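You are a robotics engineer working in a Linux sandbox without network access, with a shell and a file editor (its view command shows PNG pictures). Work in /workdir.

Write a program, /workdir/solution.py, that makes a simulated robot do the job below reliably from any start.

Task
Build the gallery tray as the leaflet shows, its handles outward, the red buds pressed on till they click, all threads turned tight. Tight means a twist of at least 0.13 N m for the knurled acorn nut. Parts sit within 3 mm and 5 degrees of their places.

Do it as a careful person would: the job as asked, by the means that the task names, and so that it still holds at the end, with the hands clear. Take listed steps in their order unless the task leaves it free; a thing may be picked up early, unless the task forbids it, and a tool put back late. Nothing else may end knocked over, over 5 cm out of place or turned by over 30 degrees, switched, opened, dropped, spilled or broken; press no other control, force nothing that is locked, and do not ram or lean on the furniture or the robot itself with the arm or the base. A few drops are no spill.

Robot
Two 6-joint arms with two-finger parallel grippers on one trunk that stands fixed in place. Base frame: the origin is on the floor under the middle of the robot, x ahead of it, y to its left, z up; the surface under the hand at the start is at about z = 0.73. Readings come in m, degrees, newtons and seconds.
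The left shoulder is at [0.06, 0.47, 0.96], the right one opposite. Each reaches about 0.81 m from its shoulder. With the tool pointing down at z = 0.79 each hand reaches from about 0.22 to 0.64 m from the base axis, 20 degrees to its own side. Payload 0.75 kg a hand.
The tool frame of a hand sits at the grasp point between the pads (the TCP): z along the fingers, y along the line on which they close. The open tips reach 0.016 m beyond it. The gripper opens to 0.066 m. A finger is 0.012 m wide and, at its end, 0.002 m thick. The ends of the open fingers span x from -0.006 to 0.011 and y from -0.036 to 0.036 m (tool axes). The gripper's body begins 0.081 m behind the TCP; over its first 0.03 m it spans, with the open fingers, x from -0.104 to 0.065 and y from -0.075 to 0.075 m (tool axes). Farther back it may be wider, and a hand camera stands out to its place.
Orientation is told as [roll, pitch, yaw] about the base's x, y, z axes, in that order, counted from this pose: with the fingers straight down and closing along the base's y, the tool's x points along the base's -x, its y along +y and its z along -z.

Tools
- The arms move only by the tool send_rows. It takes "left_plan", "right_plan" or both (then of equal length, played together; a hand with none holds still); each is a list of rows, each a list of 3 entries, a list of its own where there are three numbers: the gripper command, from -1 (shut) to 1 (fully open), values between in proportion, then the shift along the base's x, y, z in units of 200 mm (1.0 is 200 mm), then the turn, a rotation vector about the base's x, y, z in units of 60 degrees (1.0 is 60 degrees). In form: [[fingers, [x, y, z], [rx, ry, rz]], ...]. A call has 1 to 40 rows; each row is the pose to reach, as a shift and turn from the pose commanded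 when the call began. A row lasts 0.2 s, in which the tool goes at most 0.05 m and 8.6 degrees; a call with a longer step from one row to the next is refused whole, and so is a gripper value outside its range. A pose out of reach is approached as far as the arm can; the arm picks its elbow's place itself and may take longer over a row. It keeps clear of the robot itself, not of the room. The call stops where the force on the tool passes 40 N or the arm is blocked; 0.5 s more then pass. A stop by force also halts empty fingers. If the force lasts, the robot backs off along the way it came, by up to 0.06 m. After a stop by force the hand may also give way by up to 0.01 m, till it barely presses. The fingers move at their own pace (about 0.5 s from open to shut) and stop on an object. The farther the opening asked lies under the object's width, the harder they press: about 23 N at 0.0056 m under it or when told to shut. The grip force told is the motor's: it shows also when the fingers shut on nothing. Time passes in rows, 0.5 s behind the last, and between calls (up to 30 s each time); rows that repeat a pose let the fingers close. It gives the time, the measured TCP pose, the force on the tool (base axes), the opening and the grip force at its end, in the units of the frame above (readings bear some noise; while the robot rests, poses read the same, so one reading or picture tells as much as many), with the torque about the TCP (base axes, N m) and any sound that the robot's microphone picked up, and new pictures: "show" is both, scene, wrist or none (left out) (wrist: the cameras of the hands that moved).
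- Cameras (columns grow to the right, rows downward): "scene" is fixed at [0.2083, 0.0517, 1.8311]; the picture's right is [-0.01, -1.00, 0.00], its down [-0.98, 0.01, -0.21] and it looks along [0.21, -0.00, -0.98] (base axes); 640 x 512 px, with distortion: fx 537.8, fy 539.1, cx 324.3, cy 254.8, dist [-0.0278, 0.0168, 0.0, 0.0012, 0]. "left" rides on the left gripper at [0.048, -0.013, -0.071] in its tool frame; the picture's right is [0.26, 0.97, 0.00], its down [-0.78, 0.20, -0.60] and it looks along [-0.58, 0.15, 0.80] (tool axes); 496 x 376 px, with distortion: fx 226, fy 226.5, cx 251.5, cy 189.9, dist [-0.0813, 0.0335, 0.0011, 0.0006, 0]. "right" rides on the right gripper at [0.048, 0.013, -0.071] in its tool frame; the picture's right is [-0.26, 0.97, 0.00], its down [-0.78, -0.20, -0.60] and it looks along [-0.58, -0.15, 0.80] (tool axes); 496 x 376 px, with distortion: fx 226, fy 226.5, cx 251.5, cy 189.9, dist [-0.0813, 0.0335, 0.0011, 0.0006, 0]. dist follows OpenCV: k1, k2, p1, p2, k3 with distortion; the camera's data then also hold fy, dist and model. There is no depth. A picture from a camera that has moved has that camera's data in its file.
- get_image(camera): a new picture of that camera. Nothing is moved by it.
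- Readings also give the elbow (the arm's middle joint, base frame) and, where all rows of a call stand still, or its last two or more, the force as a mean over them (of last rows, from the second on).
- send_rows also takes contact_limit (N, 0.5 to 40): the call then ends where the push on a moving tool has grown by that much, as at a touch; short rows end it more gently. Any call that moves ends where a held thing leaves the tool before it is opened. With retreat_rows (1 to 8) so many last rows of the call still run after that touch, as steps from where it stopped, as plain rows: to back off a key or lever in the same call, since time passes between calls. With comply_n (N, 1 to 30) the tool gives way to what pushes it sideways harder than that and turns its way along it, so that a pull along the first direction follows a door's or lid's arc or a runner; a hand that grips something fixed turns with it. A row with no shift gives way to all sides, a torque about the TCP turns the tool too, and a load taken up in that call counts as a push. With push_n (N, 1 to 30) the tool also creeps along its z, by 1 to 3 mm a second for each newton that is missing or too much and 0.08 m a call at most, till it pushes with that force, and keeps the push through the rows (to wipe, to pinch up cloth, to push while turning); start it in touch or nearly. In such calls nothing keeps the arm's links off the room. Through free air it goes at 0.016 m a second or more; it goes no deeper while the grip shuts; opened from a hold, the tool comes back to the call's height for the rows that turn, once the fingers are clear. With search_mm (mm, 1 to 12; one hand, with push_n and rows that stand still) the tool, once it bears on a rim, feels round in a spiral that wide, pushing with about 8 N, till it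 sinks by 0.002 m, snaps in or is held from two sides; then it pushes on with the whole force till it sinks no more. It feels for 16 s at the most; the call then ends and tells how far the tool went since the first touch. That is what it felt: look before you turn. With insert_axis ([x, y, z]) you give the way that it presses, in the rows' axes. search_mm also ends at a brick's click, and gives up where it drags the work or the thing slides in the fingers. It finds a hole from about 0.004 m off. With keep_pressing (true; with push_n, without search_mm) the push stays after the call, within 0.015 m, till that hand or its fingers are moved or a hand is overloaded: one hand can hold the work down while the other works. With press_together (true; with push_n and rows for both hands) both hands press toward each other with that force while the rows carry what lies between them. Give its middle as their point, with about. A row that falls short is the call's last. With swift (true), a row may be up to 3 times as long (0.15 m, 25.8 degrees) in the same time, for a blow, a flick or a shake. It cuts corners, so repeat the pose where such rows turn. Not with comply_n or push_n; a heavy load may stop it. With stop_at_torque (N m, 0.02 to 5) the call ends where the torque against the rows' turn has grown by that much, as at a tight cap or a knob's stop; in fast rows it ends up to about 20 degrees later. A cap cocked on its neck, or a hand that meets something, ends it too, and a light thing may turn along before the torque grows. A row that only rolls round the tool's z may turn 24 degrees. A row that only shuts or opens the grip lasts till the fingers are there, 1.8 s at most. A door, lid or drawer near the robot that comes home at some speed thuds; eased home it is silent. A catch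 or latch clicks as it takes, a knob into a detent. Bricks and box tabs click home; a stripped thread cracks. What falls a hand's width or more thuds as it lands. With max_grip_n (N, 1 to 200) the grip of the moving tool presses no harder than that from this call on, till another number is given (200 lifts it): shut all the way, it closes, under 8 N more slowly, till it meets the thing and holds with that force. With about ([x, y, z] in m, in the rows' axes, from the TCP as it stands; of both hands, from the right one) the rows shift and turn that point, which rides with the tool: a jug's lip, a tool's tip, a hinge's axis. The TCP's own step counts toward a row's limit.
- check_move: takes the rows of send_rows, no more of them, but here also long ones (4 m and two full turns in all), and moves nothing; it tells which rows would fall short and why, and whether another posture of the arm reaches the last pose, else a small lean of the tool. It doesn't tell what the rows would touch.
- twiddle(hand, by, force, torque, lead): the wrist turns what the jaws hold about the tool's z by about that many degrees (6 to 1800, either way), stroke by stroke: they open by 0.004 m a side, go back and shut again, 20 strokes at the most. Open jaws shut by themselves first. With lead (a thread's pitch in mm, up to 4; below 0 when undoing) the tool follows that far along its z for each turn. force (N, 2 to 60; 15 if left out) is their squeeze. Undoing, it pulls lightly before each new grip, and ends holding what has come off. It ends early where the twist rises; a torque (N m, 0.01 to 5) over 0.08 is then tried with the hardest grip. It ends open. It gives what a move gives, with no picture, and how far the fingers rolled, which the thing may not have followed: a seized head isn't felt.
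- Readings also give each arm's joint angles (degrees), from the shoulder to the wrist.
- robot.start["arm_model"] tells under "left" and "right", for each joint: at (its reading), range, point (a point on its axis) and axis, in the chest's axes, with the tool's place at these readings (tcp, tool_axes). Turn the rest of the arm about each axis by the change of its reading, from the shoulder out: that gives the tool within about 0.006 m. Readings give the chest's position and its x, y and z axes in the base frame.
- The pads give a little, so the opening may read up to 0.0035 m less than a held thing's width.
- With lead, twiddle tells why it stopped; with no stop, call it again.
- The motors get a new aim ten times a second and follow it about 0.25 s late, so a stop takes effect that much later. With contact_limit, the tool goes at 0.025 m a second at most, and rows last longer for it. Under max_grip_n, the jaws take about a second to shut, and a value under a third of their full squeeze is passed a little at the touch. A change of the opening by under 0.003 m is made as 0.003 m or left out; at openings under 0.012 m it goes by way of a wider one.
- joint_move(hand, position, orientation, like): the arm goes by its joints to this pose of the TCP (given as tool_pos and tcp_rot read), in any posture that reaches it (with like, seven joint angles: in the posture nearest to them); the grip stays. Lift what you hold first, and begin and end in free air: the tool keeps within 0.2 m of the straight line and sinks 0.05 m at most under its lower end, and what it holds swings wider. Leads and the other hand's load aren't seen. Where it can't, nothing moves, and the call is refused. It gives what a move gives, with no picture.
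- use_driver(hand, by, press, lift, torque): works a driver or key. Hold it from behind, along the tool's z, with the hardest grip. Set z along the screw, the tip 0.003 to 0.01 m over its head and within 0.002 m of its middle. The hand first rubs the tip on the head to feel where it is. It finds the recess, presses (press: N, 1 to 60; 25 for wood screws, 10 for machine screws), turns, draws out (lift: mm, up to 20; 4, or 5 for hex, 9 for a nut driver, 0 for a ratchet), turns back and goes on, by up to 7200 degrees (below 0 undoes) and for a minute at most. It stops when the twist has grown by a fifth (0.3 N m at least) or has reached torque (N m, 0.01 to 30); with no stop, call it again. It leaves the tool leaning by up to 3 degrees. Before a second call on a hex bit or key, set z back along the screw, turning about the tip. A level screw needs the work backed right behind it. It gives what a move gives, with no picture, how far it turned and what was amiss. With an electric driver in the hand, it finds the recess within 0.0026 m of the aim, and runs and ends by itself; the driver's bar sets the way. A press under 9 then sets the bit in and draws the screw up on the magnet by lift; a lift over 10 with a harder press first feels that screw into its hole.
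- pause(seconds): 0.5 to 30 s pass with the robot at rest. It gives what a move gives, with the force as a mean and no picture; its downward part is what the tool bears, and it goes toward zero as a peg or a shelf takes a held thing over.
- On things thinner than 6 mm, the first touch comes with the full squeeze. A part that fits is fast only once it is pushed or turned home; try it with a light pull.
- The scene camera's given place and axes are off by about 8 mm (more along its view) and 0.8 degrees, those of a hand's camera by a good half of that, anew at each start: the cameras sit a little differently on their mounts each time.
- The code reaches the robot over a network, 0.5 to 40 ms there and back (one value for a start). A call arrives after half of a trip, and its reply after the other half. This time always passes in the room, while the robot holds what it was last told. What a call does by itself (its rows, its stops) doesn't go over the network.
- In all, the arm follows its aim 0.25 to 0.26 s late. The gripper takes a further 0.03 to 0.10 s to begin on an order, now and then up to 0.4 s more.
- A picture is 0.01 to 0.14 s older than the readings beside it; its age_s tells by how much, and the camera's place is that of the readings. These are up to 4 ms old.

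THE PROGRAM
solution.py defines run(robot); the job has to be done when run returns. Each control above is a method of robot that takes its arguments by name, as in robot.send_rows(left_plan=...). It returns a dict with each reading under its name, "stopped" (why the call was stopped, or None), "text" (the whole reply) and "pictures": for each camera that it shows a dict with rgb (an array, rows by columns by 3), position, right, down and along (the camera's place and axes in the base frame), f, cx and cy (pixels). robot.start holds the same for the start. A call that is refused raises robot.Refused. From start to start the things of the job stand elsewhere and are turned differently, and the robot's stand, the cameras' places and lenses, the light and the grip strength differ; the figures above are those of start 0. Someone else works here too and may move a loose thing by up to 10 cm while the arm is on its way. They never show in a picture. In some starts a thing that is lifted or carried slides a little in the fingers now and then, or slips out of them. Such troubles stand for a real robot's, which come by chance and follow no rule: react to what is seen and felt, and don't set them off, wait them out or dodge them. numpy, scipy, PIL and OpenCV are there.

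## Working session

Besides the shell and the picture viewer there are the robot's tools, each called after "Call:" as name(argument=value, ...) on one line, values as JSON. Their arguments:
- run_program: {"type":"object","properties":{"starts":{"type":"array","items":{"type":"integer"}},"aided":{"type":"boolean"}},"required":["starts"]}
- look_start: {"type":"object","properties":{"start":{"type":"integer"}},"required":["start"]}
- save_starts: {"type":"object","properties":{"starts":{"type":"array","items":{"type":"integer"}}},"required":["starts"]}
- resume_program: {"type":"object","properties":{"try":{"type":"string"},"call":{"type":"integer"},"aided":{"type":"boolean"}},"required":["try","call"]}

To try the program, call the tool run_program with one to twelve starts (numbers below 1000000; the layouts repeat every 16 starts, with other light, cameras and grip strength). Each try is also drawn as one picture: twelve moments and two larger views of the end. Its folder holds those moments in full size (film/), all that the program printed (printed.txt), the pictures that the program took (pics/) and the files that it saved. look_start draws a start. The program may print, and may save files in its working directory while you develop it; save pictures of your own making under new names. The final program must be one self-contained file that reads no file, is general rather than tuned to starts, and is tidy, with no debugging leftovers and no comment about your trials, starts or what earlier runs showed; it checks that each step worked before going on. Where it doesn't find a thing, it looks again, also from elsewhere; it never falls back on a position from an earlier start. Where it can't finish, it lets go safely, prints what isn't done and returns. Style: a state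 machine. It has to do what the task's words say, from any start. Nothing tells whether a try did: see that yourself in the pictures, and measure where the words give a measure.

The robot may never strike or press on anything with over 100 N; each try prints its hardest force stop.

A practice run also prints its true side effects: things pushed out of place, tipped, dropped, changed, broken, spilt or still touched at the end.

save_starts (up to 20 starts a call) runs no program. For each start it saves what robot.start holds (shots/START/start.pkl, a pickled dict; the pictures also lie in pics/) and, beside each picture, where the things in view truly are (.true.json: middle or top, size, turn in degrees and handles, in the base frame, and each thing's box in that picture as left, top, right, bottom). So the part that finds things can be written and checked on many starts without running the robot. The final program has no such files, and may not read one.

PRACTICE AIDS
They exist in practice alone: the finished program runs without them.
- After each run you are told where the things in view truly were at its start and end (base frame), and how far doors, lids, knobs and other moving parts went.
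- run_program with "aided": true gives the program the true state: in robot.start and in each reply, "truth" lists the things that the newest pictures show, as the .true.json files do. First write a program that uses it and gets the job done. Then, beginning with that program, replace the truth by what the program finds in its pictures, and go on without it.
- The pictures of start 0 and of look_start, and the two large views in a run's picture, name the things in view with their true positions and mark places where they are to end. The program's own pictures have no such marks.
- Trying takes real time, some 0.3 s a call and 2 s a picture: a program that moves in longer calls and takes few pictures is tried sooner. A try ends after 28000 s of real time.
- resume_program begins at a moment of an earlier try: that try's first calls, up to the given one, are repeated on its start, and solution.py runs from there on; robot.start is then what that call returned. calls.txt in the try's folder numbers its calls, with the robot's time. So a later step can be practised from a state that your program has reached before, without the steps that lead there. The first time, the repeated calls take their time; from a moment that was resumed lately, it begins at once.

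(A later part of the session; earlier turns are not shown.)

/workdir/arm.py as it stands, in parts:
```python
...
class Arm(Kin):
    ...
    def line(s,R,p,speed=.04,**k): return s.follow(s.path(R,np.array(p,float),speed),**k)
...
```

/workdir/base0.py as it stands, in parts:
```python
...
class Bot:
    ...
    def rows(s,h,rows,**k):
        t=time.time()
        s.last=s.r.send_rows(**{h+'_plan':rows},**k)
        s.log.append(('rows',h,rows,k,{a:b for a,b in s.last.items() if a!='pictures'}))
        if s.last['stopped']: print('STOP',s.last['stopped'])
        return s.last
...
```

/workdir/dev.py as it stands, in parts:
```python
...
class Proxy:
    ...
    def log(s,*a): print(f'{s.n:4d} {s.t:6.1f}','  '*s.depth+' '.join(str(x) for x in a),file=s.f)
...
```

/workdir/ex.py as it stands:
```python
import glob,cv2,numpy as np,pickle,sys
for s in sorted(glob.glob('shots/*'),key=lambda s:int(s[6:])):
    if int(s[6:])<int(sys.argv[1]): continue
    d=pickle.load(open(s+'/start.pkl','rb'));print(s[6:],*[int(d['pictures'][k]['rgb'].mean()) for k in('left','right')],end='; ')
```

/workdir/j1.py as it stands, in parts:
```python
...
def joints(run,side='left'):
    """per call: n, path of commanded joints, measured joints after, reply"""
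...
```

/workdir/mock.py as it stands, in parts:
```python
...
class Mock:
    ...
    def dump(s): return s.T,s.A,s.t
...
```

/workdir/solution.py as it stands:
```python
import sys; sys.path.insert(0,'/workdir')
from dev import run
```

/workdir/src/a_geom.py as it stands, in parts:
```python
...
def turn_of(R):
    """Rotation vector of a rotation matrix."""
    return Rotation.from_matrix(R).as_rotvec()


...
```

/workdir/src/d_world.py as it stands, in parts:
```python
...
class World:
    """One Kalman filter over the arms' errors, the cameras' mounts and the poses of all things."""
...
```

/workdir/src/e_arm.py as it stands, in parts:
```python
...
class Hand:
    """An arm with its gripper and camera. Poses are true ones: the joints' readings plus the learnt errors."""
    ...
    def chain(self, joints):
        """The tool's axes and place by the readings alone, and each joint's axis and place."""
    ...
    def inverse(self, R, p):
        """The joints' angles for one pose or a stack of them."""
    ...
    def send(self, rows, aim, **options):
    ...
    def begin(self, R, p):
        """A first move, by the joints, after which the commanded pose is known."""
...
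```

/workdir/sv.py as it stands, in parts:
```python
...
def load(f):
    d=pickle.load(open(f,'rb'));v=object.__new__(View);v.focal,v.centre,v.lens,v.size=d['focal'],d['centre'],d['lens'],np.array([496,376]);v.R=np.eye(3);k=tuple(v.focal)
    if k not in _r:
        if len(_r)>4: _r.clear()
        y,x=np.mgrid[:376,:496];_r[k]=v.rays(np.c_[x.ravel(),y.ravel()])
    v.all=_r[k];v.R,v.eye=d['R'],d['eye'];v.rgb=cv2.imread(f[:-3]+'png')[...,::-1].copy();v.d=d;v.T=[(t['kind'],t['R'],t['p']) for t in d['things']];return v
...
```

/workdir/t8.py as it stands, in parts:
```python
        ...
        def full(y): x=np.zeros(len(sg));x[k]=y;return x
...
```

Call:
save_starts(starts=[120,121,122,123,124,125,126,127,128,129,130,131,132,133,134,135,136,137,138,139])

```text
shots/120: start.pkl, pics/000_scene.true.json, pics/000_right.true.json, pics/000_left.true.json
shots/121: start.pkl, pics/000_scene.true.json, pics/000_right.true.json, pics/000_left.true.json
shots/122: start.pkl, pics/000_scene.true.json, pics/000_right.true.json, pics/000_left.true.json
shots/123: start.pkl, pics/000_scene.true.json, pics/000_right.true.json, pics/000_left.true.json
shots/124: start.pkl, pics/000_scene.true.json, pics/000_right.true.json, pics/000_left.true.json
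shots/125: start.pkl, pics/000_scene.true.json, pics/000_right.true.json, pics/000_left.true.json
shots/126: start.pkl, pics/000_scene.true.json, pics/000_right.true.json, pics/000_left.true.json
shots/127: start.pkl, pics/000_scene.true.json, pics/000_right.true.json, pics/000_left.true.json
shots/128: start.pkl, pics/000_scene.true.json, pics/000_right.true.json, pics/000_left.true.json
shots/129: start.pkl, pics/000_scene.true.json, pics/000_right.true.json, pics/000_left.true.json
shots/130: start.pkl, pics/000_scene.true.json, pics/000_right.true.json, pics/000_left.true.json
shots/131: start.pkl, pics/000_scene.true.json, pics/000_right.true.json, pics/000_left.true.json
shots/132: start.pkl, pics/000_scene.true.json, pics/000_right.true.json, pics/000_left.true.json
shots/133: start.pkl, pics/000_scene.true.json, pics/000_right.true.json, pics/000_left.true.json
shots/134: start.pkl, pics/000_scene.true.json, pics/000_right.true.json, pics/000_left.true.json
shots/135: start.pkl, pics/000_scene.true.json, pics/000_right.true.json, pics/000_left.true.json
shots/136: start.pkl, pics/000_scene.true.json, pics/000_right.true.json, pics/000_left.true.json
shots/137: start.pkl, pics/000_scene.true.json, pics/000_right.true.json, pics/000_left.true.json
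shots/138: start.pkl, pics/000_scene.true.json, pics/000_right.true.json, pics/000_left.true.json
shots/139: start.pkl, pics/000_scene.true.json, pics/000_right.true.json, pics/000_left.true.json
```

Call:
save_starts(starts=[140,141,142,143,144,145,146,147,148,149,150,151,152,153,154,155,156,157,158,159])

```text
shots/140: start.pkl, pics/000_scene.true.json, pics/000_right.true.json, pics/000_left.true.json
shots/141: start.pkl, pics/000_scene.true.json, pics/000_right.true.json, pics/000_left.true.json
shots/142: start.pkl, pics/000_scene.true.json, pics/000_right.true.json, pics/000_left.true.json
shots/143: start.pkl, pics/000_scene.true.json, pics/000_right.true.json, pics/000_left.true.json
shots/144: start.pkl, pics/000_scene.true.json, pics/000_right.true.json, pics/000_left.true.json
shots/145: start.pkl, pics/000_scene.true.json, pics/000_right.true.json, pics/000_left.true.json
shots/146: start.pkl, pics/000_scene.true.json, pics/000_right.true.json, pics/000_left.true.json
shots/147: start.pkl, pics/000_scene.true.json, pics/000_right.true.json, pics/000_left.true.json
shots/148: start.pkl, pics/000_scene.true.json, pics/000_right.true.json, pics/000_left.true.json
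shots/149: start.pkl, pics/000_scene.true.json, pics/000_right.true.json, pics/000_left.true.json
shots/150: start.pkl, pics/000_scene.true.json, pics/000_right.true.json, pics/000_left.true.json
shots/151: start.pkl, pics/000_scene.true.json, pics/000_right.true.json, pics/000_left.true.json
shots/152: start.pkl, pics/000_scene.true.json, pics/000_right.true.json, pics/000_left.true.json
shots/153: start.pkl, pics/000_scene.true.json, pics/000_right.true.json, pics/000_left.true.json
shots/154: start.pkl, pics/000_scene.true.json, pics/000_right.true.json, pics/000_left.true.json
shots/155: start.pkl, pics/000_scene.true.json, pics/000_right.true.json, pics/000_left.true.json
shots/156: start.pkl, pics/000_scene.true.json, pics/000_right.true.json, pics/000_left.true.json
shots/157: start.pkl, pics/000_scene.true.json, pics/000_right.true.json, pics/000_left.true.json
shots/158: start.pkl, pics/000_scene.true.json, pics/000_right.true.json, pics/000_left.true.json
shots/159: start.pkl, pics/000_scene.true.json, pics/000_right.true.json, pics/000_left.true.json
```

Call:
save_starts(starts=[160,161,162,163,164,165,166,167,168,169,170,171,172,173,174,175,176,177,178,179])

```text
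shots/160: start.pkl, pics/000_scene.true.json, pics/000_right.true.json, pics/000_left.true.json
shots/161: start.pkl, pics/000_scene.true.json, pics/000_right.true.json, pics/000_left.true.json
shots/162: start.pkl, pics/000_scene.true.json, pics/000_right.true.json, pics/000_left.true.json
shots/163: start.pkl, pics/000_scene.true.json, pics/000_right.true.json, pics/000_left.true.json
shots/164: start.pkl, pics/000_scene.true.json, pics/000_right.true.json, pics/000_left.true.json
shots/165: start.pkl, pics/000_scene.true.json, pics/000_right.true.json, pics/000_left.true.json
shots/166: start.pkl, pics/000_scene.true.json, pics/000_right.true.json, pics/000_left.true.json
shots/167: start.pkl, pics/000_scene.true.json, pics/000_right.true.json, pics/000_left.true.json
shots/168: start.pkl, pics/000_scene.true.json, pics/000_right.true.json, pics/000_left.true.json
shots/169: start.pkl, pics/000_scene.true.json, pics/000_right.true.json, pics/000_left.true.json
shots/170: start.pkl, pics/000_scene.true.json, pics/000_right.true.json, pics/000_left.true.json
shots/171: start.pkl, pics/000_scene.true.json, pics/000_right.true.json, pics/000_left.true.json
shots/172: start.pkl, pics/000_scene.true.json, pics/000_right.true.json, pics/000_left.true.json
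shots/173: start.pkl, pics/000_scene.true.json, pics/000_right.true.json, pics/000_left.true.json
shots/174: start.pkl, pics/000_scene.true.json, pics/000_right.true.json, pics/000_left.true.json
shots/175: start.pkl, pics/000_scene.true.json, pics/000_right.true.json, pics/000_left.true.json
shots/176: start.pkl, pics/000_scene.true.json, pics/000_right.true.json, pics/000_left.true.json
shots/177: start.pkl, pics/000_scene.true.json, pics/000_right.true.json, pics/000_left.true.json
shots/178: start.pkl, pics/000_scene.true.json, pics/000_right.true.json, pics/000_left.true.json
shots/179: start.pkl, pics/000_scene.true.json, pics/000_right.true.json, pics/000_left.true.json
```

```bash
cd /workdir && python ex.py 120
```

```text
120 91 102; 121 94 91; 122 101 97; 123 100 117; 124 78 99; 125 105 116; 126 95 101; 127 80 81; 128 101 100; 129 90 86; 130 96 97; 131 94 106; 132 101 116; 133 95 88; 134 106 103; 135 84 95; 136 103 105; 137 100 95; 138 92 98; 139 91 101; 140 106 124; 141 128 120; 142 113 100; 143 98 130; 144 88 83; 145 84 99; 146 106 100; 147 110 125; 148 82 88; 149 128 126; 150 90 100; 151 83 104; 152 81 109; 153 111 111; 154 103 106; 155 104 105; 156 92 91; 157 97 104; 158 114 108; 159 92 91; 160 91 106; 161 94 94; 162 97 87; 163 100 100; 164 125 122; 165 91 85; 166 94 99; 167 82 104; 168 94 100; 169 91 109; 170 95 112; 171 104 102; 172 92 118; 173 114 103; 174 107 104; 175 74 76; 176 108 100; 177 95 80; 178 99 88; 179 103 105; 
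```

```bash
cd /workdir && ./trc runs/026_start48 62 71 170 | grep -v "forget\|add\|look"; ./trc runs/026_start48 130 137 170 | grep -v "forget\|add\|look"; python - <<'E'
import pickle,numpy as np
for n,k,r in pickle.load(open('runs/026_start48/rows.pkl','rb')):
    if r['stopped']: print(n,r['left_tool_pos'],r['left_tcp_rot'],r['left_force'],r['left_joint angles'],len(k['left_plan']),np.round(k['left_plan'][-1][1],2))
E
echo; ./trc runs/026_start49 28 93 190 | grep -v "forget\|add" | head -70
```

```text
  62  144.2   go r 1 [ 456.7 -472.6  889. ] miss [-2.5 -2.2 -2.1] [ 0.   0.5 -0.1]  op65.9 Fz1 q [ -6  19 100  10  69  50]
  64  148.5   go r 1 [ 662.  -461.6  879.9] miss [-1.2 -1.3 -6.6] [0.  1.  0.1]  op65.9 Fz-0 q [ -7  50  50  24  72 107]
  66  154.4   go r 1 [ 310. -380.  950.] miss [-0.5  1.2  2.6] [ 0.2 -1.1  0.2]  op65.9 Fz-1 q [ 20 -15 127  -1  66  20]
  67  159.3   go l 1 [644.4 575.6 872.7] miss [  5.7 -53.5  -0.1] [-1.   0.  -4.6]  op65.9 Fz7 q [-14  48  55  29  69 112]
  69  161.9   !! stopped in row 4 (left hand): the arm was blocked (hand on something outside); the commanded pose is now the measured one []
  69  161.9   SETBACK stopped in row 4 (left hand): the arm was blocked (hand on something outside); the commanded pose is now the measured one
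  69  161.9 free_hands []
  69  161.9   let_go [left,0.007,0.03146]
  70  162.7     fingers [0.066] -> 65.9
  71  164.2     go l 1 [620.  512.  900.2] miss [ 3.8 -0.  -6.5] [-0.6  0.5  0.5]  op65.9 Fz-4 q [-13  42  60  28  72 103]
  71  164.2 ===== survey
  71  164.2 survey []
 131  318.4   go r 1 [ 663.  -450.2  881.6] miss [ 0.2  1.3 -6.7] [-0.1  0.6  0.1]  op65.9 Fz0 q [ -4  45  59  21  61 123]
 133  324.6   go r 1 [ 310. -380.  950.] miss [-0.5 -1.2  3.3] [ 0.5 -1.  -0.2]  op65.9 Fz0 q [ 20 -15 127   0  67  20]
 134  329.6   go l 1 [655.2 574.  880.7] miss [  6.2 -48.2  -1.2] [-0.8  0.6 -3.6]  op65.9 Fz5 q [-13  49  51  24  70 113]
 136  332.3   !! stopped in row 5 (left hand): the arm was blocked (hand on something outside); the commanded pose is now the measured one []
 136  332.3   SETBACK stopped in row 5 (left hand): the arm was blocked (hand on something outside); the commanded pose is now the measured one
 136  332.3 free_hands []
 136  332.3   let_go [left,0.007,0.02781]
 137  333.1     fingers [0.066] -> 65.9
69 [0.6218, 0.5131, 0.8739] [1.9, 26.8, 123.4] [-8.0, -1.4, -0.4] [-13.2, 42.3, 0.0, 65.1, 28.2, 67.3, 99.8] 13 [-1.94  0.11  0.05]
136 [0.6091, 0.515, 0.8722] [-1.9, 21.3, 114.8] [-7.7, -2.0, -1.7] [-11.9, 40.1, 0.0, 68.0, 22.3, 66.6, 95.2] 13 [-1.84  0.15  0.05]
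221 [0.4462, 0.3476, 0.8831] [-3.4, 4.7, 95.4] [-0.8, 0.2, -0.3] [16.0, 14.1, 0.0, 106.9, 4.0, 54.2, 109.3] 33 [ 0.02 -1.46  0.3 ]

  28   41.7   look r 5 plat:0.98/77 rail:0.96/445 fram:0.92/502/s18 | frame[-1.4  1.9 -0.1]t0/0
  28   41.7   look r 7 plat:0.71/18 rail:0.79/190 fram:0.91/445 | frame[-1.3  1.8 -0.1]t0/0
  28   41.7   look r 9 rail:0.90/393 fram:0.87/213 | frame[-1.4  1.5 -0.1]t0/0
  28   41.7   look r 11 fing*:0.48/47X rail:1.00/427 fram:0.74/431 nut:0.39/31X | frame[-1.4  1.4 -0.1]t0/0
  28   41.7   look r 13 rail:0.98/255 fram:0.00/16X nut:0.39/25X | frame[-1.5  1.4 -0.1]t0/0
  28   41.7   look r 15 rail:1.00/317 | 
  28   41.7   look l 18 plat:0.99/286 rail:0.82/138 fram:0.93/579/s15 | frame[-1.5  1.3 -0.1]t0/0
  28   41.7   look l 20 plat:0.87/116 rail:0.77/39 fram:0.89/527 | frame[-1.6  1.4 -0.1]t0/0
  28   41.7   look l 22 plat:0.89/351 fram:0.91/251/s19 | frame[-1.5  1.4 -0.1]t0/0
  28   41.7   look l 24 plat:0.91/292/s18 fram:0.69/472 | frame[-1.6  1.5 -0.1]t0/0
  28   41.7   look l 26 plat:0.91/212 fram:0.72/19 | frame[-1.6  1.6 -0.1]t0/0
  28   41.7   look l 28 plat:0.92/225 | 
  28   41.7 search [[472.9  46.9 740. ]]
  28   41.7 search -> True
  28   41.7 ===== make_room
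  28   41.7 ===== plate
  28   41.7 find [plate]
  28   41.7 find [plate]
  28   41.7 pick [plate@[561 331 740],[left],True]
  28   41.7   grasp [plate@[561 331 740],[left]]
  29   52.8     go l 2 [469.2 332.4 784.2] miss [-0.  -2.1  0.5] [-0.2  0.2  0.1]  op14.4 Fz2 q [ 19  32  99  -1  50 109]
  30   52.8     look l 30 plat:0.82/153 | 
  31   54.4     go l 1 [469.3 332.4 763.2] miss [-0.6 -1.8 -1.5] [ 0.2 -0.1 -0.1]  op14.4 Fz1 q [ 20  35  99  -2  46 110]
  32   55.4     go l 1 [469.3 332.4 763.2] miss [-2.   0.1 -2.7] [0.1 0.6 0.3]  op14.4 Fz-2 q [ 19  35  99  -1  47 110]
  33   56.3     go l 1 [469.3 332.4 763.2] miss [ 0.4  1.5 -1.8] [ 0.1  0.1 -0.4]  op14.4 Fz-3 q [ 19  35  99  -2  46 109]
  34   57.6     go l 1 [469.3 332.4 757.7] miss [ 2.3 -0.6  2.5] [-0.4 -0.6  0.5] T op14.4 Fz4 q [ 19  35  99  -1  45 110]
  35   58.6     fingers [] -> 2.6
  36   60.9   go l 1 [466.6 331.2 809.7] miss [-2.3  1.3 -4.2] [0.1 0.9 0.5]  op2.6 Fz-7 q [ 22  24 112 -12  33 122]
  37   60.9   look l 37 plat*:0.63/90 | plate[-0.4 -0.4 -0.6]t9/12
  37   60.9 post_watcher [[538.5  46.5 799.9]]
  38   65.2   go r 1 [ 536.6 -139.1  981.1] miss [-2.4  1.9 -7.1] [-0.6  0.9  0.5]  op66.0 Fz-1 q [ 25  35  62  33  69 -75]
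  38   65.2 mount [[seat-plate[0 0]],[right]]
  38   65.2   SETBACK the plate cannot be brought to its seat
  38   65.2 free_hands []
  39   67.4   go l 1 [464.5 333.1 870.1] miss [-1.3  2.3  0.4] [-0.4 -0.1  0.2]  op2.6 Fz-7 q [ 22  15 109  -9  43 118]
  39   67.4   put_down [left]
  39   67.4     SETBACK there is no place for the plate
  39   67.4   lower [left]
  40   70.8     go l 1 [463.3 335.4 760.7] miss [ 4.9 -2.   6.3] [ 0.1 -0.7 -0.1] T op3.4 Fz8 q [ 22  29 112 -15  26 124]
  40   70.8   let_go [left,0.007,0.07]
  41   71.7     fingers [0.0104] -> 10.3
  42   73.7     go l 1 [470.3 333.2 836.7] miss [1.4 0.4 1.4] [-0.5 -0.1  0.5]  op10.3 Fz-4 q [ 21  20 110 -10  36 119]
  42   73.7   let_go [right,0.007,0.005]
  43   74.4     fingers [0.066] -> 66.0
  44   75.3     go r 1 [ 534.8 -135.7  979.5] miss [ 0.9 -0.7  0.3] [-0.2 -0.4 -0.2]  op66.0 Fz-3 q [ 26  35  61  32  69 -75]
  44   75.3 ===== plate
  44   75.3 find [plate]
  44   75.3 find [plate]
  44   75.3 pick [plate@[561 333 767],[left],True]
  44   75.3   grasp [plate@[561 333 767],[left]]
  45   79.3     go r 1 [ 310. -380.  950.] miss [0.9 0.7 2.5] [ 0.4 -1.   0. ]  op66.0 Fz-0 q [ 21 -15 127  -4  65  19]
  46   80.7     go l 1 [467.8 329.6 798.4] miss [ 0.1 -1.6  0.5] [ 0.2 -0.3 -0. ]  op14.4 Fz1 q [ 23  28 105 -12  43 123]
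  47   80.7     look l 47 plat:0.44/156X | 
  48   82.2     go l 1 [467.8 329.6 776.8] miss [0.8 2.4 0.8] [-0.  -0.   0.2]  op14.4 Fz2 q [ 22  31 105 -12  39 123]
  49   83.1     go l 1 [467.8 329.6 776.8] miss [-1.2 -2.9  0.7] [ 0.1  0.2 -0.3]  op14.4 Fz1 q [ 23  31 105 -12  40 123]
  50   84.0     go l 1 [467.8 329.6 776.8] miss [-0.1  0.1 -0.2] [ 0.  -0.1 -0.3]  op14.4 Fz0 q [ 23  31 105 -12  39 123]
  51   85.4     go l 1 [467.8 329.6 771.3] miss [ 0.8 -0.8  0.8] [-0.3 -0.3 -0.1] T op14.4 Fz3 q [ 23  31 105 -12  38 123]
  52   86.3     fingers [] -> 0.0
  53   87.2     fingers [0.014] -> 13.9
  53   87.2     SETBACK the fingers did not close on the plate
  53   87.2 free_hands []
  53   87.2   let_go [left,0.007,0.07]
  54   88.0     fingers [0.0209] -> 21.1
  55   89.9     go l 1 [469.7 327.9 841.7] miss [ 0.   1.8 -1.9] [-0.4 -0.  -0.2]  op21.1 Fz-4 q [ 22  23 104 -10  48 120]
  55   89.9 ===== plate
  55   89.9 find [plate]
  55   89.9 find [plate]
  55   89.9 pick [plate@[561 333 767],[left],True]
  55   89.9   grasp [plate@[561 333 767],[left]]
  56   91.3     go l 1 [467.8 329.6 798.4] miss [-1.  -0.1  0.5] [0.5 0.3 0.3]  op13.9 Fz2 q [ 23  28 104 -12  43 123]
```

```bash
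cd /workdir && F='grep -v "forget\|add\|find\|free_h\|let_go"'; for a in "49 66 78" "54 70 82" "54 104 116" "54 136 145" "48 209 224"; do set -- $a; echo "-- $1"; ./trc runs/026_start$1 $2 $3 150 | grep -v "forget\|add\|find\|free_h\|let_go\|go r\|=====\|pick\|grasp\|SETB"; done
```

```text
-- 49
  66  101.9     go l 1 [467.8 329.6 798.4] miss [-0.7  0.7  2.7] [ 0.2 -0.2 -0.1]  op13.9 Fz2 q [ 23  27 105 -12  43 122]
  67  101.9     look l 67 plat:0.90/143X/s66 | 
  68  103.0     go l 1 [467.8 329.6 798.4] miss [ 0.4 -0.9 -0.4] [-0.1  0.1  0.2]  op13.9 Fz2 q [ 23  28 105 -11  42 122]
  69  104.4     go l 1 [467.8 329.6 776.8] miss [0.1 0.3 1.4] [-0.   0.1 -0. ]  op13.9 Fz2 q [ 23  31 105 -12  40 123]
  70  105.3     go l 1 [467.8 329.6 776.8] miss [ 0.7 -1.1 -0. ] [-0.1 -0.3  0. ]  op13.9 Fz3 q [ 23  31 105 -12  39 123]
  71  106.3     go l 1 [467.8 329.6 776.8] miss [-0.6  0.  -0.4] [ 0.2  0.1 -0.1]  op13.9 Fz-0 q [ 23  31 105 -12  39 123]
  72  107.6     go l 1 [467.8 329.6 771.3] miss [-0.1  1.1 -1.2] [-0.1  0.3  0.2] T op13.9 Fz1 q [ 22  32 105 -12  39 123]
  73  108.5     fingers [] -> 2.6
  74  111.0   !! stopped in row 7 (left hand): the held thing left the tool; the commanded pose is now the measured one []
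  74  111.0   lower [left]
  75  112.0     fingers [0.007] -> 6.0
  76  113.9     go l 1 [465.8 329.3 878.3] miss [ 4.8 -2.1  5.1] [-0.5 -1.   0. ]  op6.0 Fz-3 q [ 26  14 110 -21  42 132]
  76  113.9   search [[560.9 333.  800.6],[   -0.    -0. -1000.]]
  77  116.3     go l 1 [549.9 352.3 894.9] miss [ 2.6 -0.8 -1.8] [0.5 0.1 0.5]  op66.0 Fz-1 q [ 12  29  82   6  60 142]
  78  116.3     look l 78 fram:0.90/141 | frame[-1.5  1.5 -0.1]t0/0
  78  116.3   search -> True
-- 54
  70  110.7     go l 3 [495.7 355.2 784.1] miss [-0.5 -2.3  0.4] [-0.   0.1 -0.5]  op13.7 Fz2 q [13 34 95  7 51 97]
  71  110.7     look l 71 plat:0.86/204 | 
  72  111.7     go l 1 [495.6 355.2 784.1] miss [-0.1 -0.8  0.3] [ 0.2  0.2 -0.3]  op13.7 Fz3 q [13 34 95  7 50 98]
  73  113.0     go l 1 [495.6 355.2 763.1] miss [-0.9 -0.7  1. ] [-0.1  0.1  0.2]  op13.7 Fz3 q [13 37 96  7 47 98]
  74  114.0     go l 1 [495.6 355.2 763.1] miss [1.  0.1 0.4] [ 0.1 -0.1 -0.2]  op13.7 Fz2 q [13 37 96  7 47 97]
  75  114.9     go l 1 [495.6 355.2 763.1] miss [-0.2  0.5 -0.9] [ 0.1 -0.1  0.5]  op13.7 Fz0 q [13 37 96  7 47 98]
  76  116.2     go l 1 [495.6 355.2 757.6] miss [ 0.8 -0.4  2.5] [-0.1 -0.3 -0. ] T op13.2 Fz7 q [13 37 96  7 47 98]
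  77  116.9     fingers [] -> 2.5
  78  119.2   go l 1 [492.4 355.  809.6] miss [-6.7  0.8 -7.5] [ 0.3  1.4 -0.2]  op2.5 Fz-7 q [ 14  25 110   3  32 102]
  79  119.2   look l 79 fing*:0.41/46X plat*:0.68/149 | plate[-0.2 -0.   3.5]t12/12
  79  119.2 post_watcher [[539.9  47.2 800. ]]
  80  123.3 mount [[seat-plate[0 0]],[right]]
  81  125.4   go l 1 [485.8 355.8 869.8] miss [-0.9  1.1 -0. ] [ 0.  -0.1  0.1]  op2.7 Fz-7 q [ 14  17 107   4  43 101]
  81  125.4   put_down [left]
  81  125.4   lower [left]
  82  128.9     go l 1 [484.8 356.9 758.7] miss [ 1.9 -1.   2.4] [-0.2 -0.1 -0.1] T op2.7 Fz-1 q [ 14  31 110   2  26 102]
-- 54
 105  166.4     go l 1 [483.8 357.6 787.4] miss [ 0.4 -0.1  0.5] [-0.2  0.2 -0.2]  op13.5 Fz1 q [ 13  27 110   5  30  99]
 106  166.4     look l 106 plat:0.66/186X/s43 hand:0.10/106X | 
 107  167.5     go l 1 [483.8 357.6 787.4] miss [0.8 0.2 0.5] [ 0.1  0.  -0.2]  op13.5 Fz-2 q [ 13  27 110   5  30 100]
 108  168.8     go l 1 [483.8 357.6 766.4] miss [-0.9  0.5 -0.7] [ 0.  -0.1 -0.1]  op13.5 Fz3 q [ 13  30 111   5  26 101]
 109  169.7     go l 1 [483.8 357.6 766.4] miss [0.2 0.3 0.1] [0.  0.  0.5]  op13.5 Fz2 q [ 13  30 111   4  26 101]
 110  171.0     go l 1 [483.8 357.6 760.9] miss [ 0.5 -0.8  1. ] [-0.2 -0.   0.2] T op13.5 Fz2 q [ 13  30 111   5  26 101]
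 111  171.9     fingers [] -> 4.3
 112  174.5   !! stopped in row 9 (left hand): the held thing left the tool; the commanded pose is now the measured one []
 112  174.5   lower [left]
 113  175.4     fingers [0.007] -> 6.0
 114  177.3     go l 1 [481.3 356.8 878.4] miss [ 4.2 -3.2  6.5] [-0.5 -1.5 -0.3]  op6.0 Fz-4 q [ 15  10 119  -3  22 108]
 114  177.3   search [[576.4 343.1 811.9],[   -0.    -0. -1000.]]
 115  181.3     go l 3 [547.1 351.4 883.2] miss [ 1.1 -0.8  1.2] [0.9 0.4 0.2]  op66.0 Fz2 q [  9  28  85  14  58 142]
 116  181.3     look l 116 fram:0.91/154 | frame[-0.   2.2  0. ]t0/0
 116  181.3   search -> True
-- 54
 136  214.3     look l 136 plat:0.57/162X/s43 | 
 137  215.4     go l 1 [479.7 358.9 789.1] miss [0.5 0.5 0. ] [-0.1 -0.1 -0. ]  op14.3 Fz2 q [ 13  26 111   4  31 102]
 138  216.7     go l 1 [479.7 358.9 768.1] miss [-1.  -1.4  1.8] [ 0.1 -0.  -0.2]  op14.3 Fz1 q [ 14  29 111   3  28 103]
 139  217.6     go l 1 [479.7 358.9 768.1] miss [ 0.4  0.1 -1.3] [-0.1  0.   0.3]  op14.3 Fz2 q [ 13  29 111   3  28 103]
 140  218.5     go l 1 [479.7 358.9 768.1] miss [-1.  -0.4 -1.2] [-0.2  0.3 -0.4]  op14.3 Fz-3 q [ 13  29 111   4  28 102]
 141  219.9     go l 1 [479.7 358.9 762.6] miss [-0.9  0.5  0.3] [0.  0.3 0.2] T op14.3 Fz2 q [ 13  30 111   3  27 103]
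 142  220.8     fingers [] -> 3.7
 143  223.3   !! stopped in row 9 (left hand): the held thing left the tool; the commanded pose is now the measured one []
 143  223.3   lower [left]
 144  224.2     fingers [0.007] -> 6.0
 145  226.2     go l 1 [477.8 362.3 879.8] miss [ 1.9  0.8 -1.7] [-0.1  0.4  0.3]  op6.0 Fz-4 q [ 15  10 118  -5  27 111]
-- 48
 209  538.7     go l 2 [455.6 330.7 791.8] miss [3.8 1.7 5.7] [-0.2 -0.8  0.4]  op14.0 Fz3 q [ 15  34  93  10  63 103]
 210  538.7     look l 210 fing*:0.00/50X fing*:0.00/17X mat:0.11/42X plat:0.57/198 | 
 211  540.2     go l 1 [449.  345.9 791. ] miss [-0.5  2.9 -2.7] [ 0.1  0.2 -0. ]  op14.0 Fz-2 q [ 13  33  98  10  59 104]
 212  540.2     look l 212 fing*:0.00/50X fing*:0.00/17X mat:0.15/39X plat:0.45/161X/s32 balu:0.17/80X | 
 213  541.4     go l 1 [448.9 346.3 788.4] miss [-0.6 -0.9  0.7] [-0.2  0.2  0.4]  op14.0 Fz-1 q [ 13  33  98  10  59 104]
 214  542.8     go l 1 [448.9 346.3 768.3] miss [ 0.4 -0.5  2.7] [-0.1 -0.2 -0. ]  op14.0 Fz2 q [ 14  35  98  10  57 103]
 215  543.7     go l 1 [448.9 346.3 768.3] miss [-0.3 -0.   0.2] [ 0.  0. -0.]  op14.0 Fz2 q [ 14  36  98  10  56 103]
 216  545.1     go l 1 [448.9 346.3 762.8] miss [ 1.8 -0.   1.4] [ 0.1 -0.5  0. ] T op13.8 Fz4 q [ 14  36  98  10  55 103]
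 217  546.0     fingers [] -> 3.8
 218  548.4   go l 1 [446.8 345.9 814.2] miss [-1.9  2.  -5.6] [0.5 0.9 0.1]  op2.7 Fz-6 q [ 16  23 110   5  43 109]
 219  548.4   look l 219 fing*:0.05/49X fing*:0.00/18X mat:0.11/27X balu:0.10/76X plat*:0.36/146X/s41 | plate[ -0.7  17.1 -21.1]t13/3
 219  548.4 post_watcher [[540.7  48.1 802.6]]
 220  552.6 mount [[seat-plate[0 0]],[right]]
 220  552.6   engage []
 221  554.8     !! stopped in row 6 (left hand): the held thing left the tool; the commanded pose is now the measured one []
 221  554.8   lower [left]
 222  555.8     fingers [0.007] -> 5.9
 223  557.1     go l 1 [445.9 347.7 899.9] miss [3.5 0.1 5.3] [ 0.1 -0.9  0. ]  op5.9 Fz-3 q [ 16  12 105   3  57 110]
 224  557.9     fingers [0.066] -> 65.9
```

```bash
cd /workdir && python j1.py 026_start49 29 34; python j1.py 026_start49 46 51;  python j1.py 026_start49 66 72; echo; python j1.py 026_start52 138 156
```

```text
29 11 dcmd [  5.91  19.90   4.59   7.25 -21.53  28.14] dq [  5.75  19.95   3.59   7.28 -21.13  28.50] c-q [  0.00  -0.11  -0.21  -0.25  -0.22   0.26]
31  4 dcmd [  0.44   2.61   0.44  -0.43  -3.28   0.61] dq [  0.32   2.82   0.43  -0.71  -3.47   0.64] c-q [  0.13  -0.31  -0.20   0.03  -0.03   0.23]
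32  2 dcmd [ -0.95  -1.29  -0.27   0.74   0.29  -1.09] dq [ -0.30   0.18  -0.05   0.35   0.49  -0.13] c-q [ -0.53  -1.78  -0.42   0.42  -0.22  -0.74]
33  2 dcmd [  0.21  -0.23   0.27  -0.56  -0.28  -0.16] dq [ -0.22  -0.12  -0.01  -0.14  -0.40  -0.86] c-q [ -0.09  -1.90  -0.14   0.00  -0.10  -0.04]
34  4 dcmd [  0.39   1.65  -0.28   0.26  -0.66   1.05] dq [  0.08   0.12   0.07   0.32  -0.97   0.77] c-q [  0.22  -0.37  -0.49  -0.06   0.21   0.23]
46  4 dcmd [  2.11   9.30  -5.75  -2.04   6.54   3.42] dq [  1.84   8.20  -5.81  -2.07   6.53   3.44] c-q [  0.06  -0.58  -0.72  -0.16   0.10  -0.05]
48  4 dcmd [ -0.99   2.86   1.10  -0.17  -3.23   0.11] dq [ -0.72   2.71   0.45  -0.10  -3.13  -0.07] c-q [ -0.21  -0.43  -0.07  -0.22  -0.00   0.13]
49  2 dcmd [  0.97   0.15  -0.79   0.12   0.04   0.18] dq [  0.79   0.13  -0.25  -0.07   0.44   0.30] c-q [ -0.03  -0.42  -0.61  -0.03  -0.41   0.01]
50  2 dcmd [ -0.88  -0.40   0.83   0.05  -0.44  -0.77] dq [ -0.43  -0.03   0.34  -0.10  -0.70  -0.25] c-q [ -0.49  -0.79  -0.12   0.12  -0.15  -0.51]
51  4 dcmd [  0.29   1.15  -0.78  -0.17  -0.62   1.02] dq [ -0.04   0.65  -0.04   0.16  -0.87   0.14] c-q [ -0.16  -0.29  -0.85  -0.20   0.10   0.37]
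66  4 dcmd [ -0.27   5.80   2.49  -1.53  -6.74   2.33] dq [ -0.22   4.18   2.10  -1.36  -6.57   1.81] c-q [ -0.34  -0.19  -0.52  -0.18   0.17   0.33]
68  2 dcmd [  0.18   0.53  -1.01   0.87  -0.11  -0.88] dq [ -0.01   0.69  -0.51   0.51  -0.02  -0.01] c-q [ -0.14  -0.35  -1.02   0.18   0.08  -0.54]
69  4 dcmd [ -0.25   2.73   1.18  -1.26  -3.16   1.47] dq [ -0.13   2.52   0.43  -0.63  -2.85   0.42] c-q [ -0.26  -0.15  -0.28  -0.45  -0.23   0.51]
70  2 dcmd [  0.69   0.14   0.11  -0.18  -0.35   0.29] dq [  0.22   0.16   0.13  -0.41  -0.69   0.69] c-q [  0.21  -0.16  -0.30  -0.23   0.11   0.11]
71  2 dcmd [ -0.71  -0.42  -0.28   0.63   0.30  -0.94] dq [ -0.05   0.04  -0.01   0.00   0.45  -0.29] c-q [ -0.44  -0.62  -0.57   0.40  -0.04  -0.54]
72  4 dcmd [ -0.06   1.15  -0.05  -0.29  -0.94   0.56] dq [ -0.31   0.88  -0.07   0.39  -0.77  -0.14] c-q [ -0.19  -0.34  -0.55  -0.27  -0.21   0.17]

138 12 dcmd [-20.23   1.08  26.03  -0.39 -24.70  -4.25] dq [-19.81  -1.27  26.05  -0.26 -24.71  -4.49] c-q [ -0.34   1.09  -0.08   0.05   0.03   0.08]
140  3 dcmd [ -0.51   1.49  -1.52   0.81   0.45  -1.20] dq [ -0.28   1.58  -0.83   0.64   0.29  -0.58] c-q [ -0.57   1.00  -0.77   0.23   0.20  -0.53]
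141  4 dcmd [ -0.17   3.59   1.11  -0.66  -4.06   0.49] dq [ -0.30   3.66   0.39  -0.18  -4.15   0.13] c-q [ -0.44   0.93  -0.05  -0.24   0.28  -0.18]
142  2 dcmd [  0.24   0.54  -0.23   0.12  -0.46  -0.03] dq [ -0.02   0.45   0.04   0.00  -0.25  -0.03] c-q [ -0.18   1.03  -0.32  -0.12   0.08  -0.17]
143  1 dcmd [  0.00   0.00   0.00   0.00   0.00   0.00] dq [ -0.02   0.04  -0.02  -0.05  -0.22   0.01] c-q [ -0.15   0.99  -0.29  -0.07   0.31  -0.18]
144 10 dcmd [ -2.92  -6.39 -16.64   0.21  22.70  -5.28] dq [ -2.77  -5.92 -16.40   0.43  22.93  -5.09] c-q [ -0.29   0.51  -0.53  -0.30   0.08  -0.38]
146  4 dcmd [  0.35   1.16   2.31  -0.43  -3.87   0.93] dq [  0.00   1.15   1.62  -0.23  -3.96   0.25] c-q [  0.05   0.53   0.16  -0.50   0.17   0.31]
148  4 dcmd [ -0.37   0.95   0.43  -0.20  -1.19  -0.34] dq [ -0.11   0.95   0.42  -0.23  -1.21   0.03] c-q [ -0.21   0.52   0.18  -0.46   0.19  -0.06]
149  2 dcmd [  0.67  -0.35  -0.26   0.21   0.05  -0.02] dq [  0.32   0.04  -0.01   0.04   0.10  -0.00] c-q [  0.14   0.13  -0.07  -0.29   0.14  -0.08]
150  2 dcmd [ -0.76  -0.58  -0.06   0.04  -0.07  -0.00] dq [ -0.07  -0.05   0.05  -0.13   0.06   0.00] c-q [ -0.56  -0.41  -0.18  -0.12   0.01  -0.08]
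151  2 dcmd [ -0.10   0.35  -0.03   0.27  -0.09  -0.00] dq [ -0.50   0.03  -0.06   0.49  -0.12  -0.34] c-q [ -0.16  -0.09  -0.14  -0.34   0.04   0.26]
152  6 dcmd [  0.82   1.77   0.89  -0.73  -1.74   0.37] dq [  0.68   1.00   0.67  -0.86  -1.85   0.64] c-q [ -0.03   0.69   0.08  -0.21   0.15  -0.01]
153 12 dcmd [ -0.32   5.81   1.54   0.21  -7.35  -0.28] dq [ -0.24   5.43   1.41   0.30  -6.81  -0.44] c-q [ -0.10   1.07   0.20  -0.30  -0.39   0.15]
154  1 dcmd [  0.06  -0.78  -0.21  -0.07   0.46  -0.09] dq [ -0.00   0.03  -0.05   0.02   0.19   0.05] c-q [ -0.04   0.27   0.04  -0.40  -0.11   0.00]
155  1 dcmd [  0.00   0.00   0.00   0.00   0.00   0.00] dq [  0.01  -0.04   0.05  -0.25  -0.07   0.08] c-q [ -0.05   0.31  -0.01  -0.15  -0.05  -0.08]
156  7 dcmd [  0.06  -8.64  -3.33  -0.19  10.90  -0.13] dq [ -0.04  -7.70  -2.63  -0.17  10.37  -0.22] c-q [  0.05  -0.64  -0.71  -0.16   0.49   0.00]
```

```bash
cd /workdir && cat > j2.py <<'E'
from j1 import *
import sys
np.set_printoptions(precision=2,formatter={'float':lambda x:'%6.2f'%x})
def data(run):
    out=[];prev=None
    for n,Q,q0,q1,r,k in joints(run):
        Q=np.unwrap(Q,axis=0);Q[:,5]+=2*np.pi*np.round((q0[5]-Q[0,5])/2/np.pi)
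        if prev is not None and not r['stopped'] and not prev['stopped']: out.append(dict(n=n,Q=Q/DEG,q0=q0/DEG,q1=q1/DEG,dt=r['t']-prev['t'],F=r['left_force'],op=r['left_opening'],ff=r['left_finger_force'],z=r['left_tool_pos'][2],p=np.array(r['left_tool_pos'])))
        prev=r
    return out
if __name__=='__main__':
    D={r:data(r[5:]) for r in sorted(glob.glob('runs/026*'))};pickle.dump(D,open('v/j.pkl','wb'))
    W,H=480,300;im=np.full((H*2,W*3,3),255,'u1');col=[(0,0,255),(0,150,0),(255,0,0),(0,150,200),(200,0,200),(0,0,0)]
    for j in range(6):
        ox,oy=j%3*W+W//2,j//3*H+H//2
        for g in np.arange(-2,2.1,.5): cv2.line(im,(int(ox+g*100),oy-140),(int(ox+g*100),oy+140),(220,)*3 if g else (120,)*3);cv2.line(im,(ox-220,int(oy-g*100)),(ox+220,int(oy-g*100)),(220,)*3 if g else (120,)*3) if abs(g)<1.5 else 0
        for c,(r,L) in zip(col,D.items()):
            for d in L:
                if len(d['Q'])<=3 and d['ff']<1:
                    x=d['Q'][-1,j]-d['q0'][j];y=d['q1'][j]-d['q0'][j]
                    if abs(x)<2.3 and abs(y)<1.4: cv2.circle(im,(int(ox+x*100),int(oy-y*100)),2,c,-1)
    cv2.imwrite('v/m.png',im)
E
python j2.py
```

```text
(no output)
```

View /workdir/v/m.png

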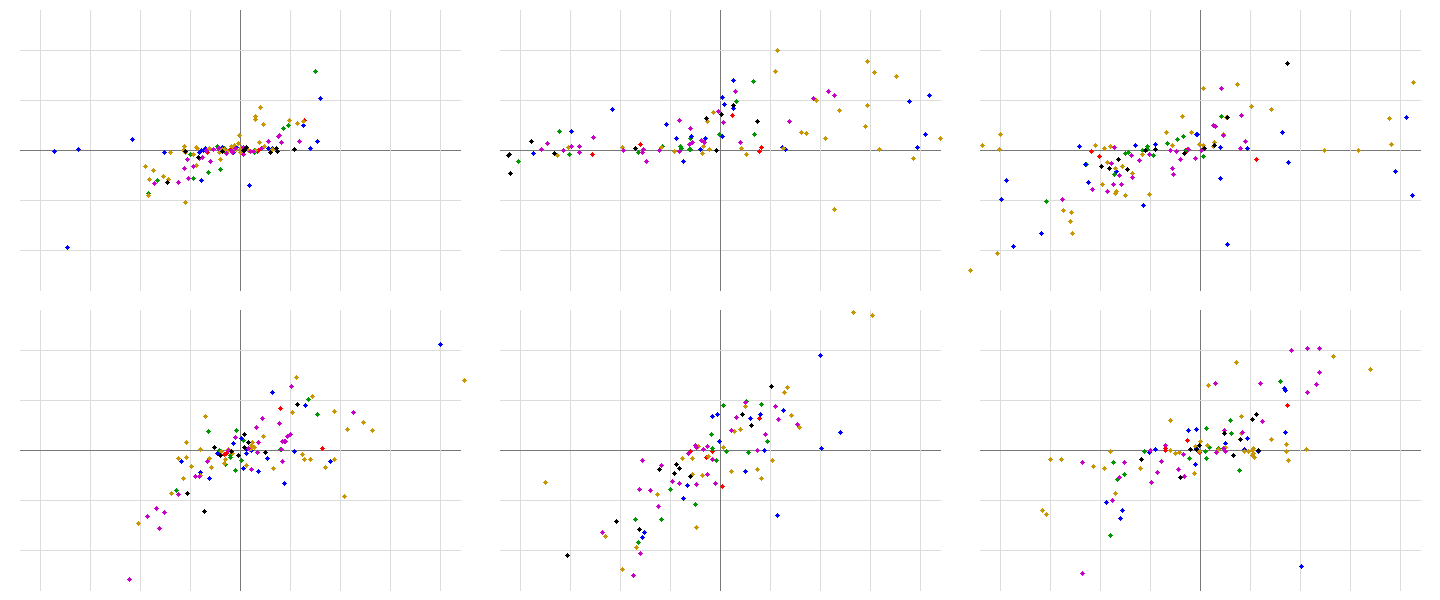

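```bash
cd /workdir && cat > j3.py <<'E'
from dev import *
class B:
    def __init__(s,robot,p=(.52,.35,.86)):
        s.r=robot;s.h=Hand(robot,World(),'left');s.h.begin(DOWN,np.array(p));s.c=s.h.inverse(DOWN,np.array(p))/DEG;s.c0=s.c.copy();s.log=[];s.t=0
    def go(s,*cs,tag=''):
        R0,p0=s.h.aim;rows=[]
        for c in cs: R,p=s.h.chain(c*DEG)[:2];rows.append([1.,((p-p0)/.2).tolist(),(turn_of(R@R0.T)/(60*DEG)).tolist()])
        q0=s.h.joints/DEG;r=s.h.send(rows,(R,p));s.log.append(dict(tag=tag,Q=np.array([s.c]+list(cs)),q0=q0,q1=s.h.joints/DEG,dt=r['t']-s.t,F=r['left_force'],T=r['left_wrist_torque']));s.t=r['t'];s.c=cs[-1].copy();return s.h.joints/DEG
def run(robot):
    b=B(robot);E=np.eye(6);f=lambda L:' '.join('%d'%round(100*x) for x in L)
    for j,n in((4,9),(0,12),(3,9),(2,14)):
        for tog in(0,4):
            b.go(b.c0-E[j]*3);b.go(b.c0);o=[]
            for i,a in enumerate(list(range(0,n))+list(range(n,-n,-1))): o.append(b.go(b.c0+E[j]*a*.1+E[5]*tog*(i%2),tag='ramp')[j]-b.c0[j])
            print('q',j+1,'tog',tog,f(o))
    for j in range(6):
        for s in(1.5,-1.5):
            b.go(b.c0-E[j]*3*np.sign(s));b.go(b.c0);q=b.go(b.c0);print('step',j+1,s,f([q[j]-b.c0[j]]),'|',f([b.go(b.c0+E[j]*s,tag='step')[j]-b.c0[j]-s for _ in range(4)]),end='  ')
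        print()
    pickle.dump(b.log,open('log.pkl','wb'))
E
echo "import sys;sys.path.insert(0,'/workdir')
from j3 import run" > solution.py
```

```text
(no output)
```

Call:
run_program(starts=[49], aided=true)

```text
start 49: the program ran to its end; ended at 270 s after 365 calls; force stops 0; side effects: none; picture: runs/031_start49/film.png
truly, at the start (base frame, m): cast foot frame middle [0.54, 0.045, 0.779], turned -90.0 degrees; chased oblong plate middle [0.562, 0.33, 0.747], turned -88.0 degrees; baluster middle [0.403, 0.175, 0.755], turned -90.0 degrees; baluster middle [0.358, 0.268, 0.755], turned 39.0 degrees; baluster middle [0.375, 0.376, 0.755], turned 28.0 degrees; baluster middle [0.326, 0.023, 0.755], turned 138.0 degrees; baluster middle [0.312, -0.062, 0.755], turned 3.0 degrees; baluster middle [0.296, 0.297, 0.745], turned -90.0 degrees; gallery rail middle [0.54, -0.252, 0.751], turned -90.0 degrees; scroll handle middle [0.372, -0.306, 0.756], turned -90.0 degrees; scroll handle middle [0.398, 0.486, 0.756], turned 20.0 degrees; rosette middle [0.366, -0.08, 0.744], turned -59.0 degrees; rosette middle [0.319, 0.078, 0.744], turned -180.0 degrees; knurled acorn nut middle [0.335, -0.021, 0.749], turned -178.0 degrees; knurled acorn nut middle [0.419, -0.236, 0.749], turned -102.0 degrees; knurled acorn nut middle [0.396, -0.144, 0.749], turned -3.0 degrees
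truly, at the end (base frame, m): cast foot frame middle [0.54, 0.045, 0.779], turned -90.0 degrees; chased oblong plate middle [0.562, 0.33, 0.747], turned -88.0 degrees; baluster middle [0.403, 0.175, 0.755], turned -90.0 degrees; baluster middle [0.358, 0.268, 0.755], turned 39.0 degrees; baluster middle [0.375, 0.376, 0.755], turned 28.0 degrees; baluster middle [0.326, 0.023, 0.755], turned 138.0 degrees; baluster middle [0.312, -0.062, 0.755], turned 3.0 degrees; baluster middle [0.296, 0.297, 0.745], turned -90.0 degrees; gallery rail middle [0.54, -0.252, 0.751], turned -90.0 degrees; scroll handle middle [0.372, -0.306, 0.756], turned -90.0 degrees; scroll handle middle [0.398, 0.486, 0.756], turned 20.0 degrees; rosette middle [0.366, -0.08, 0.744], turned -59.0 degrees; rosette middle [0.319, 0.078, 0.744], turned -180.0 degrees; knurled acorn nut middle [0.335, -0.021, 0.749], turned -178.0 degrees; knurled acorn nut middle [0.419, -0.236, 0.749], turned -102.0 degrees; knurled acorn nut middle [0.396, -0.144, 0.749], turned -3.0 degrees
q 5 tog 0 11 11 10 14 56 56 53 39 83 90 94 103 73 72 83 72 72 73 4 -7 -8 -8 3 -11 -13 -13 -29
q 5 tog 4 -13 -6 32 6 24 61 50 96 84 68 77 69 67 55 54 59 55 27 36 12 -47 -24 -24 -28 -101 -108 -109
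q 1 tog 0 17 17 17 24 33 32 45 55 68 81 78 79 91 92 91 91 92 92 91 86 75 66 66 42 15 2 2 -10 -11 -11 -37 -45 -52 -64 -73 -81
q 1 tog 4 11 10 10 14 17 30 40 50 62 75 89 99 111 114 113 115 113 101 95 86 76 65 55 43 29 17 11 -10 -10 -25 -27 -33 -35 -48 -60 -75
q 4 tog 0 -21 -21 9 10 10 10 48 54 55 58 93 94 93 90 48 48 47 47 0 -1 -1 -4 -4 -48 -48 -52 -52
q 4 tog 4 2 6 3 42 40 37 71 74 75 73 74 68 72 72 71 31 32 31 32 -13 -16 -17 -21 -54 -57 -60 -56
q 3 tog 0 -9 6 35 79 85 111 127 138 137 139 139 146 167 168 175 172 173 170 166 164 162 160 159 156 115 116 86 80 76 77 58 57 52 49 5 4 -4 -27 -26 -51 -50 -54
q 3 tog 4 68 69 70 90 88 90 104 106 108 183 185 188 191 220 221 220 220 221 215 217 213 179 176 174 145 140 113 110 107 102 101 66 63 59 56 17 14 15 14 6 9 -37
step 1 1.5 -20 | -29 -29 -29 -29  step 1 -1.5 8 | -2 -3 -3 -3  
step 2 1.5 31 | 8 24 25 25  step 2 -1.5 144 | 158 155 152 151  
step 3 1.5 50 | 48 51 54 56  step 3 -1.5 95 | 94 89 87 86  
step 4 1.5 3 | -4 3 3 3  step 4 -1.5 21 | 51 50 50 50  
step 5 1.5 -53 | -16 -11 -9 -9  step 5 -1.5 38 | 30 25 25 25  
step 6 1.5 -36 | -40 -19 -19 -20  step 6 -1.5 42 | 56 51 51 51
```

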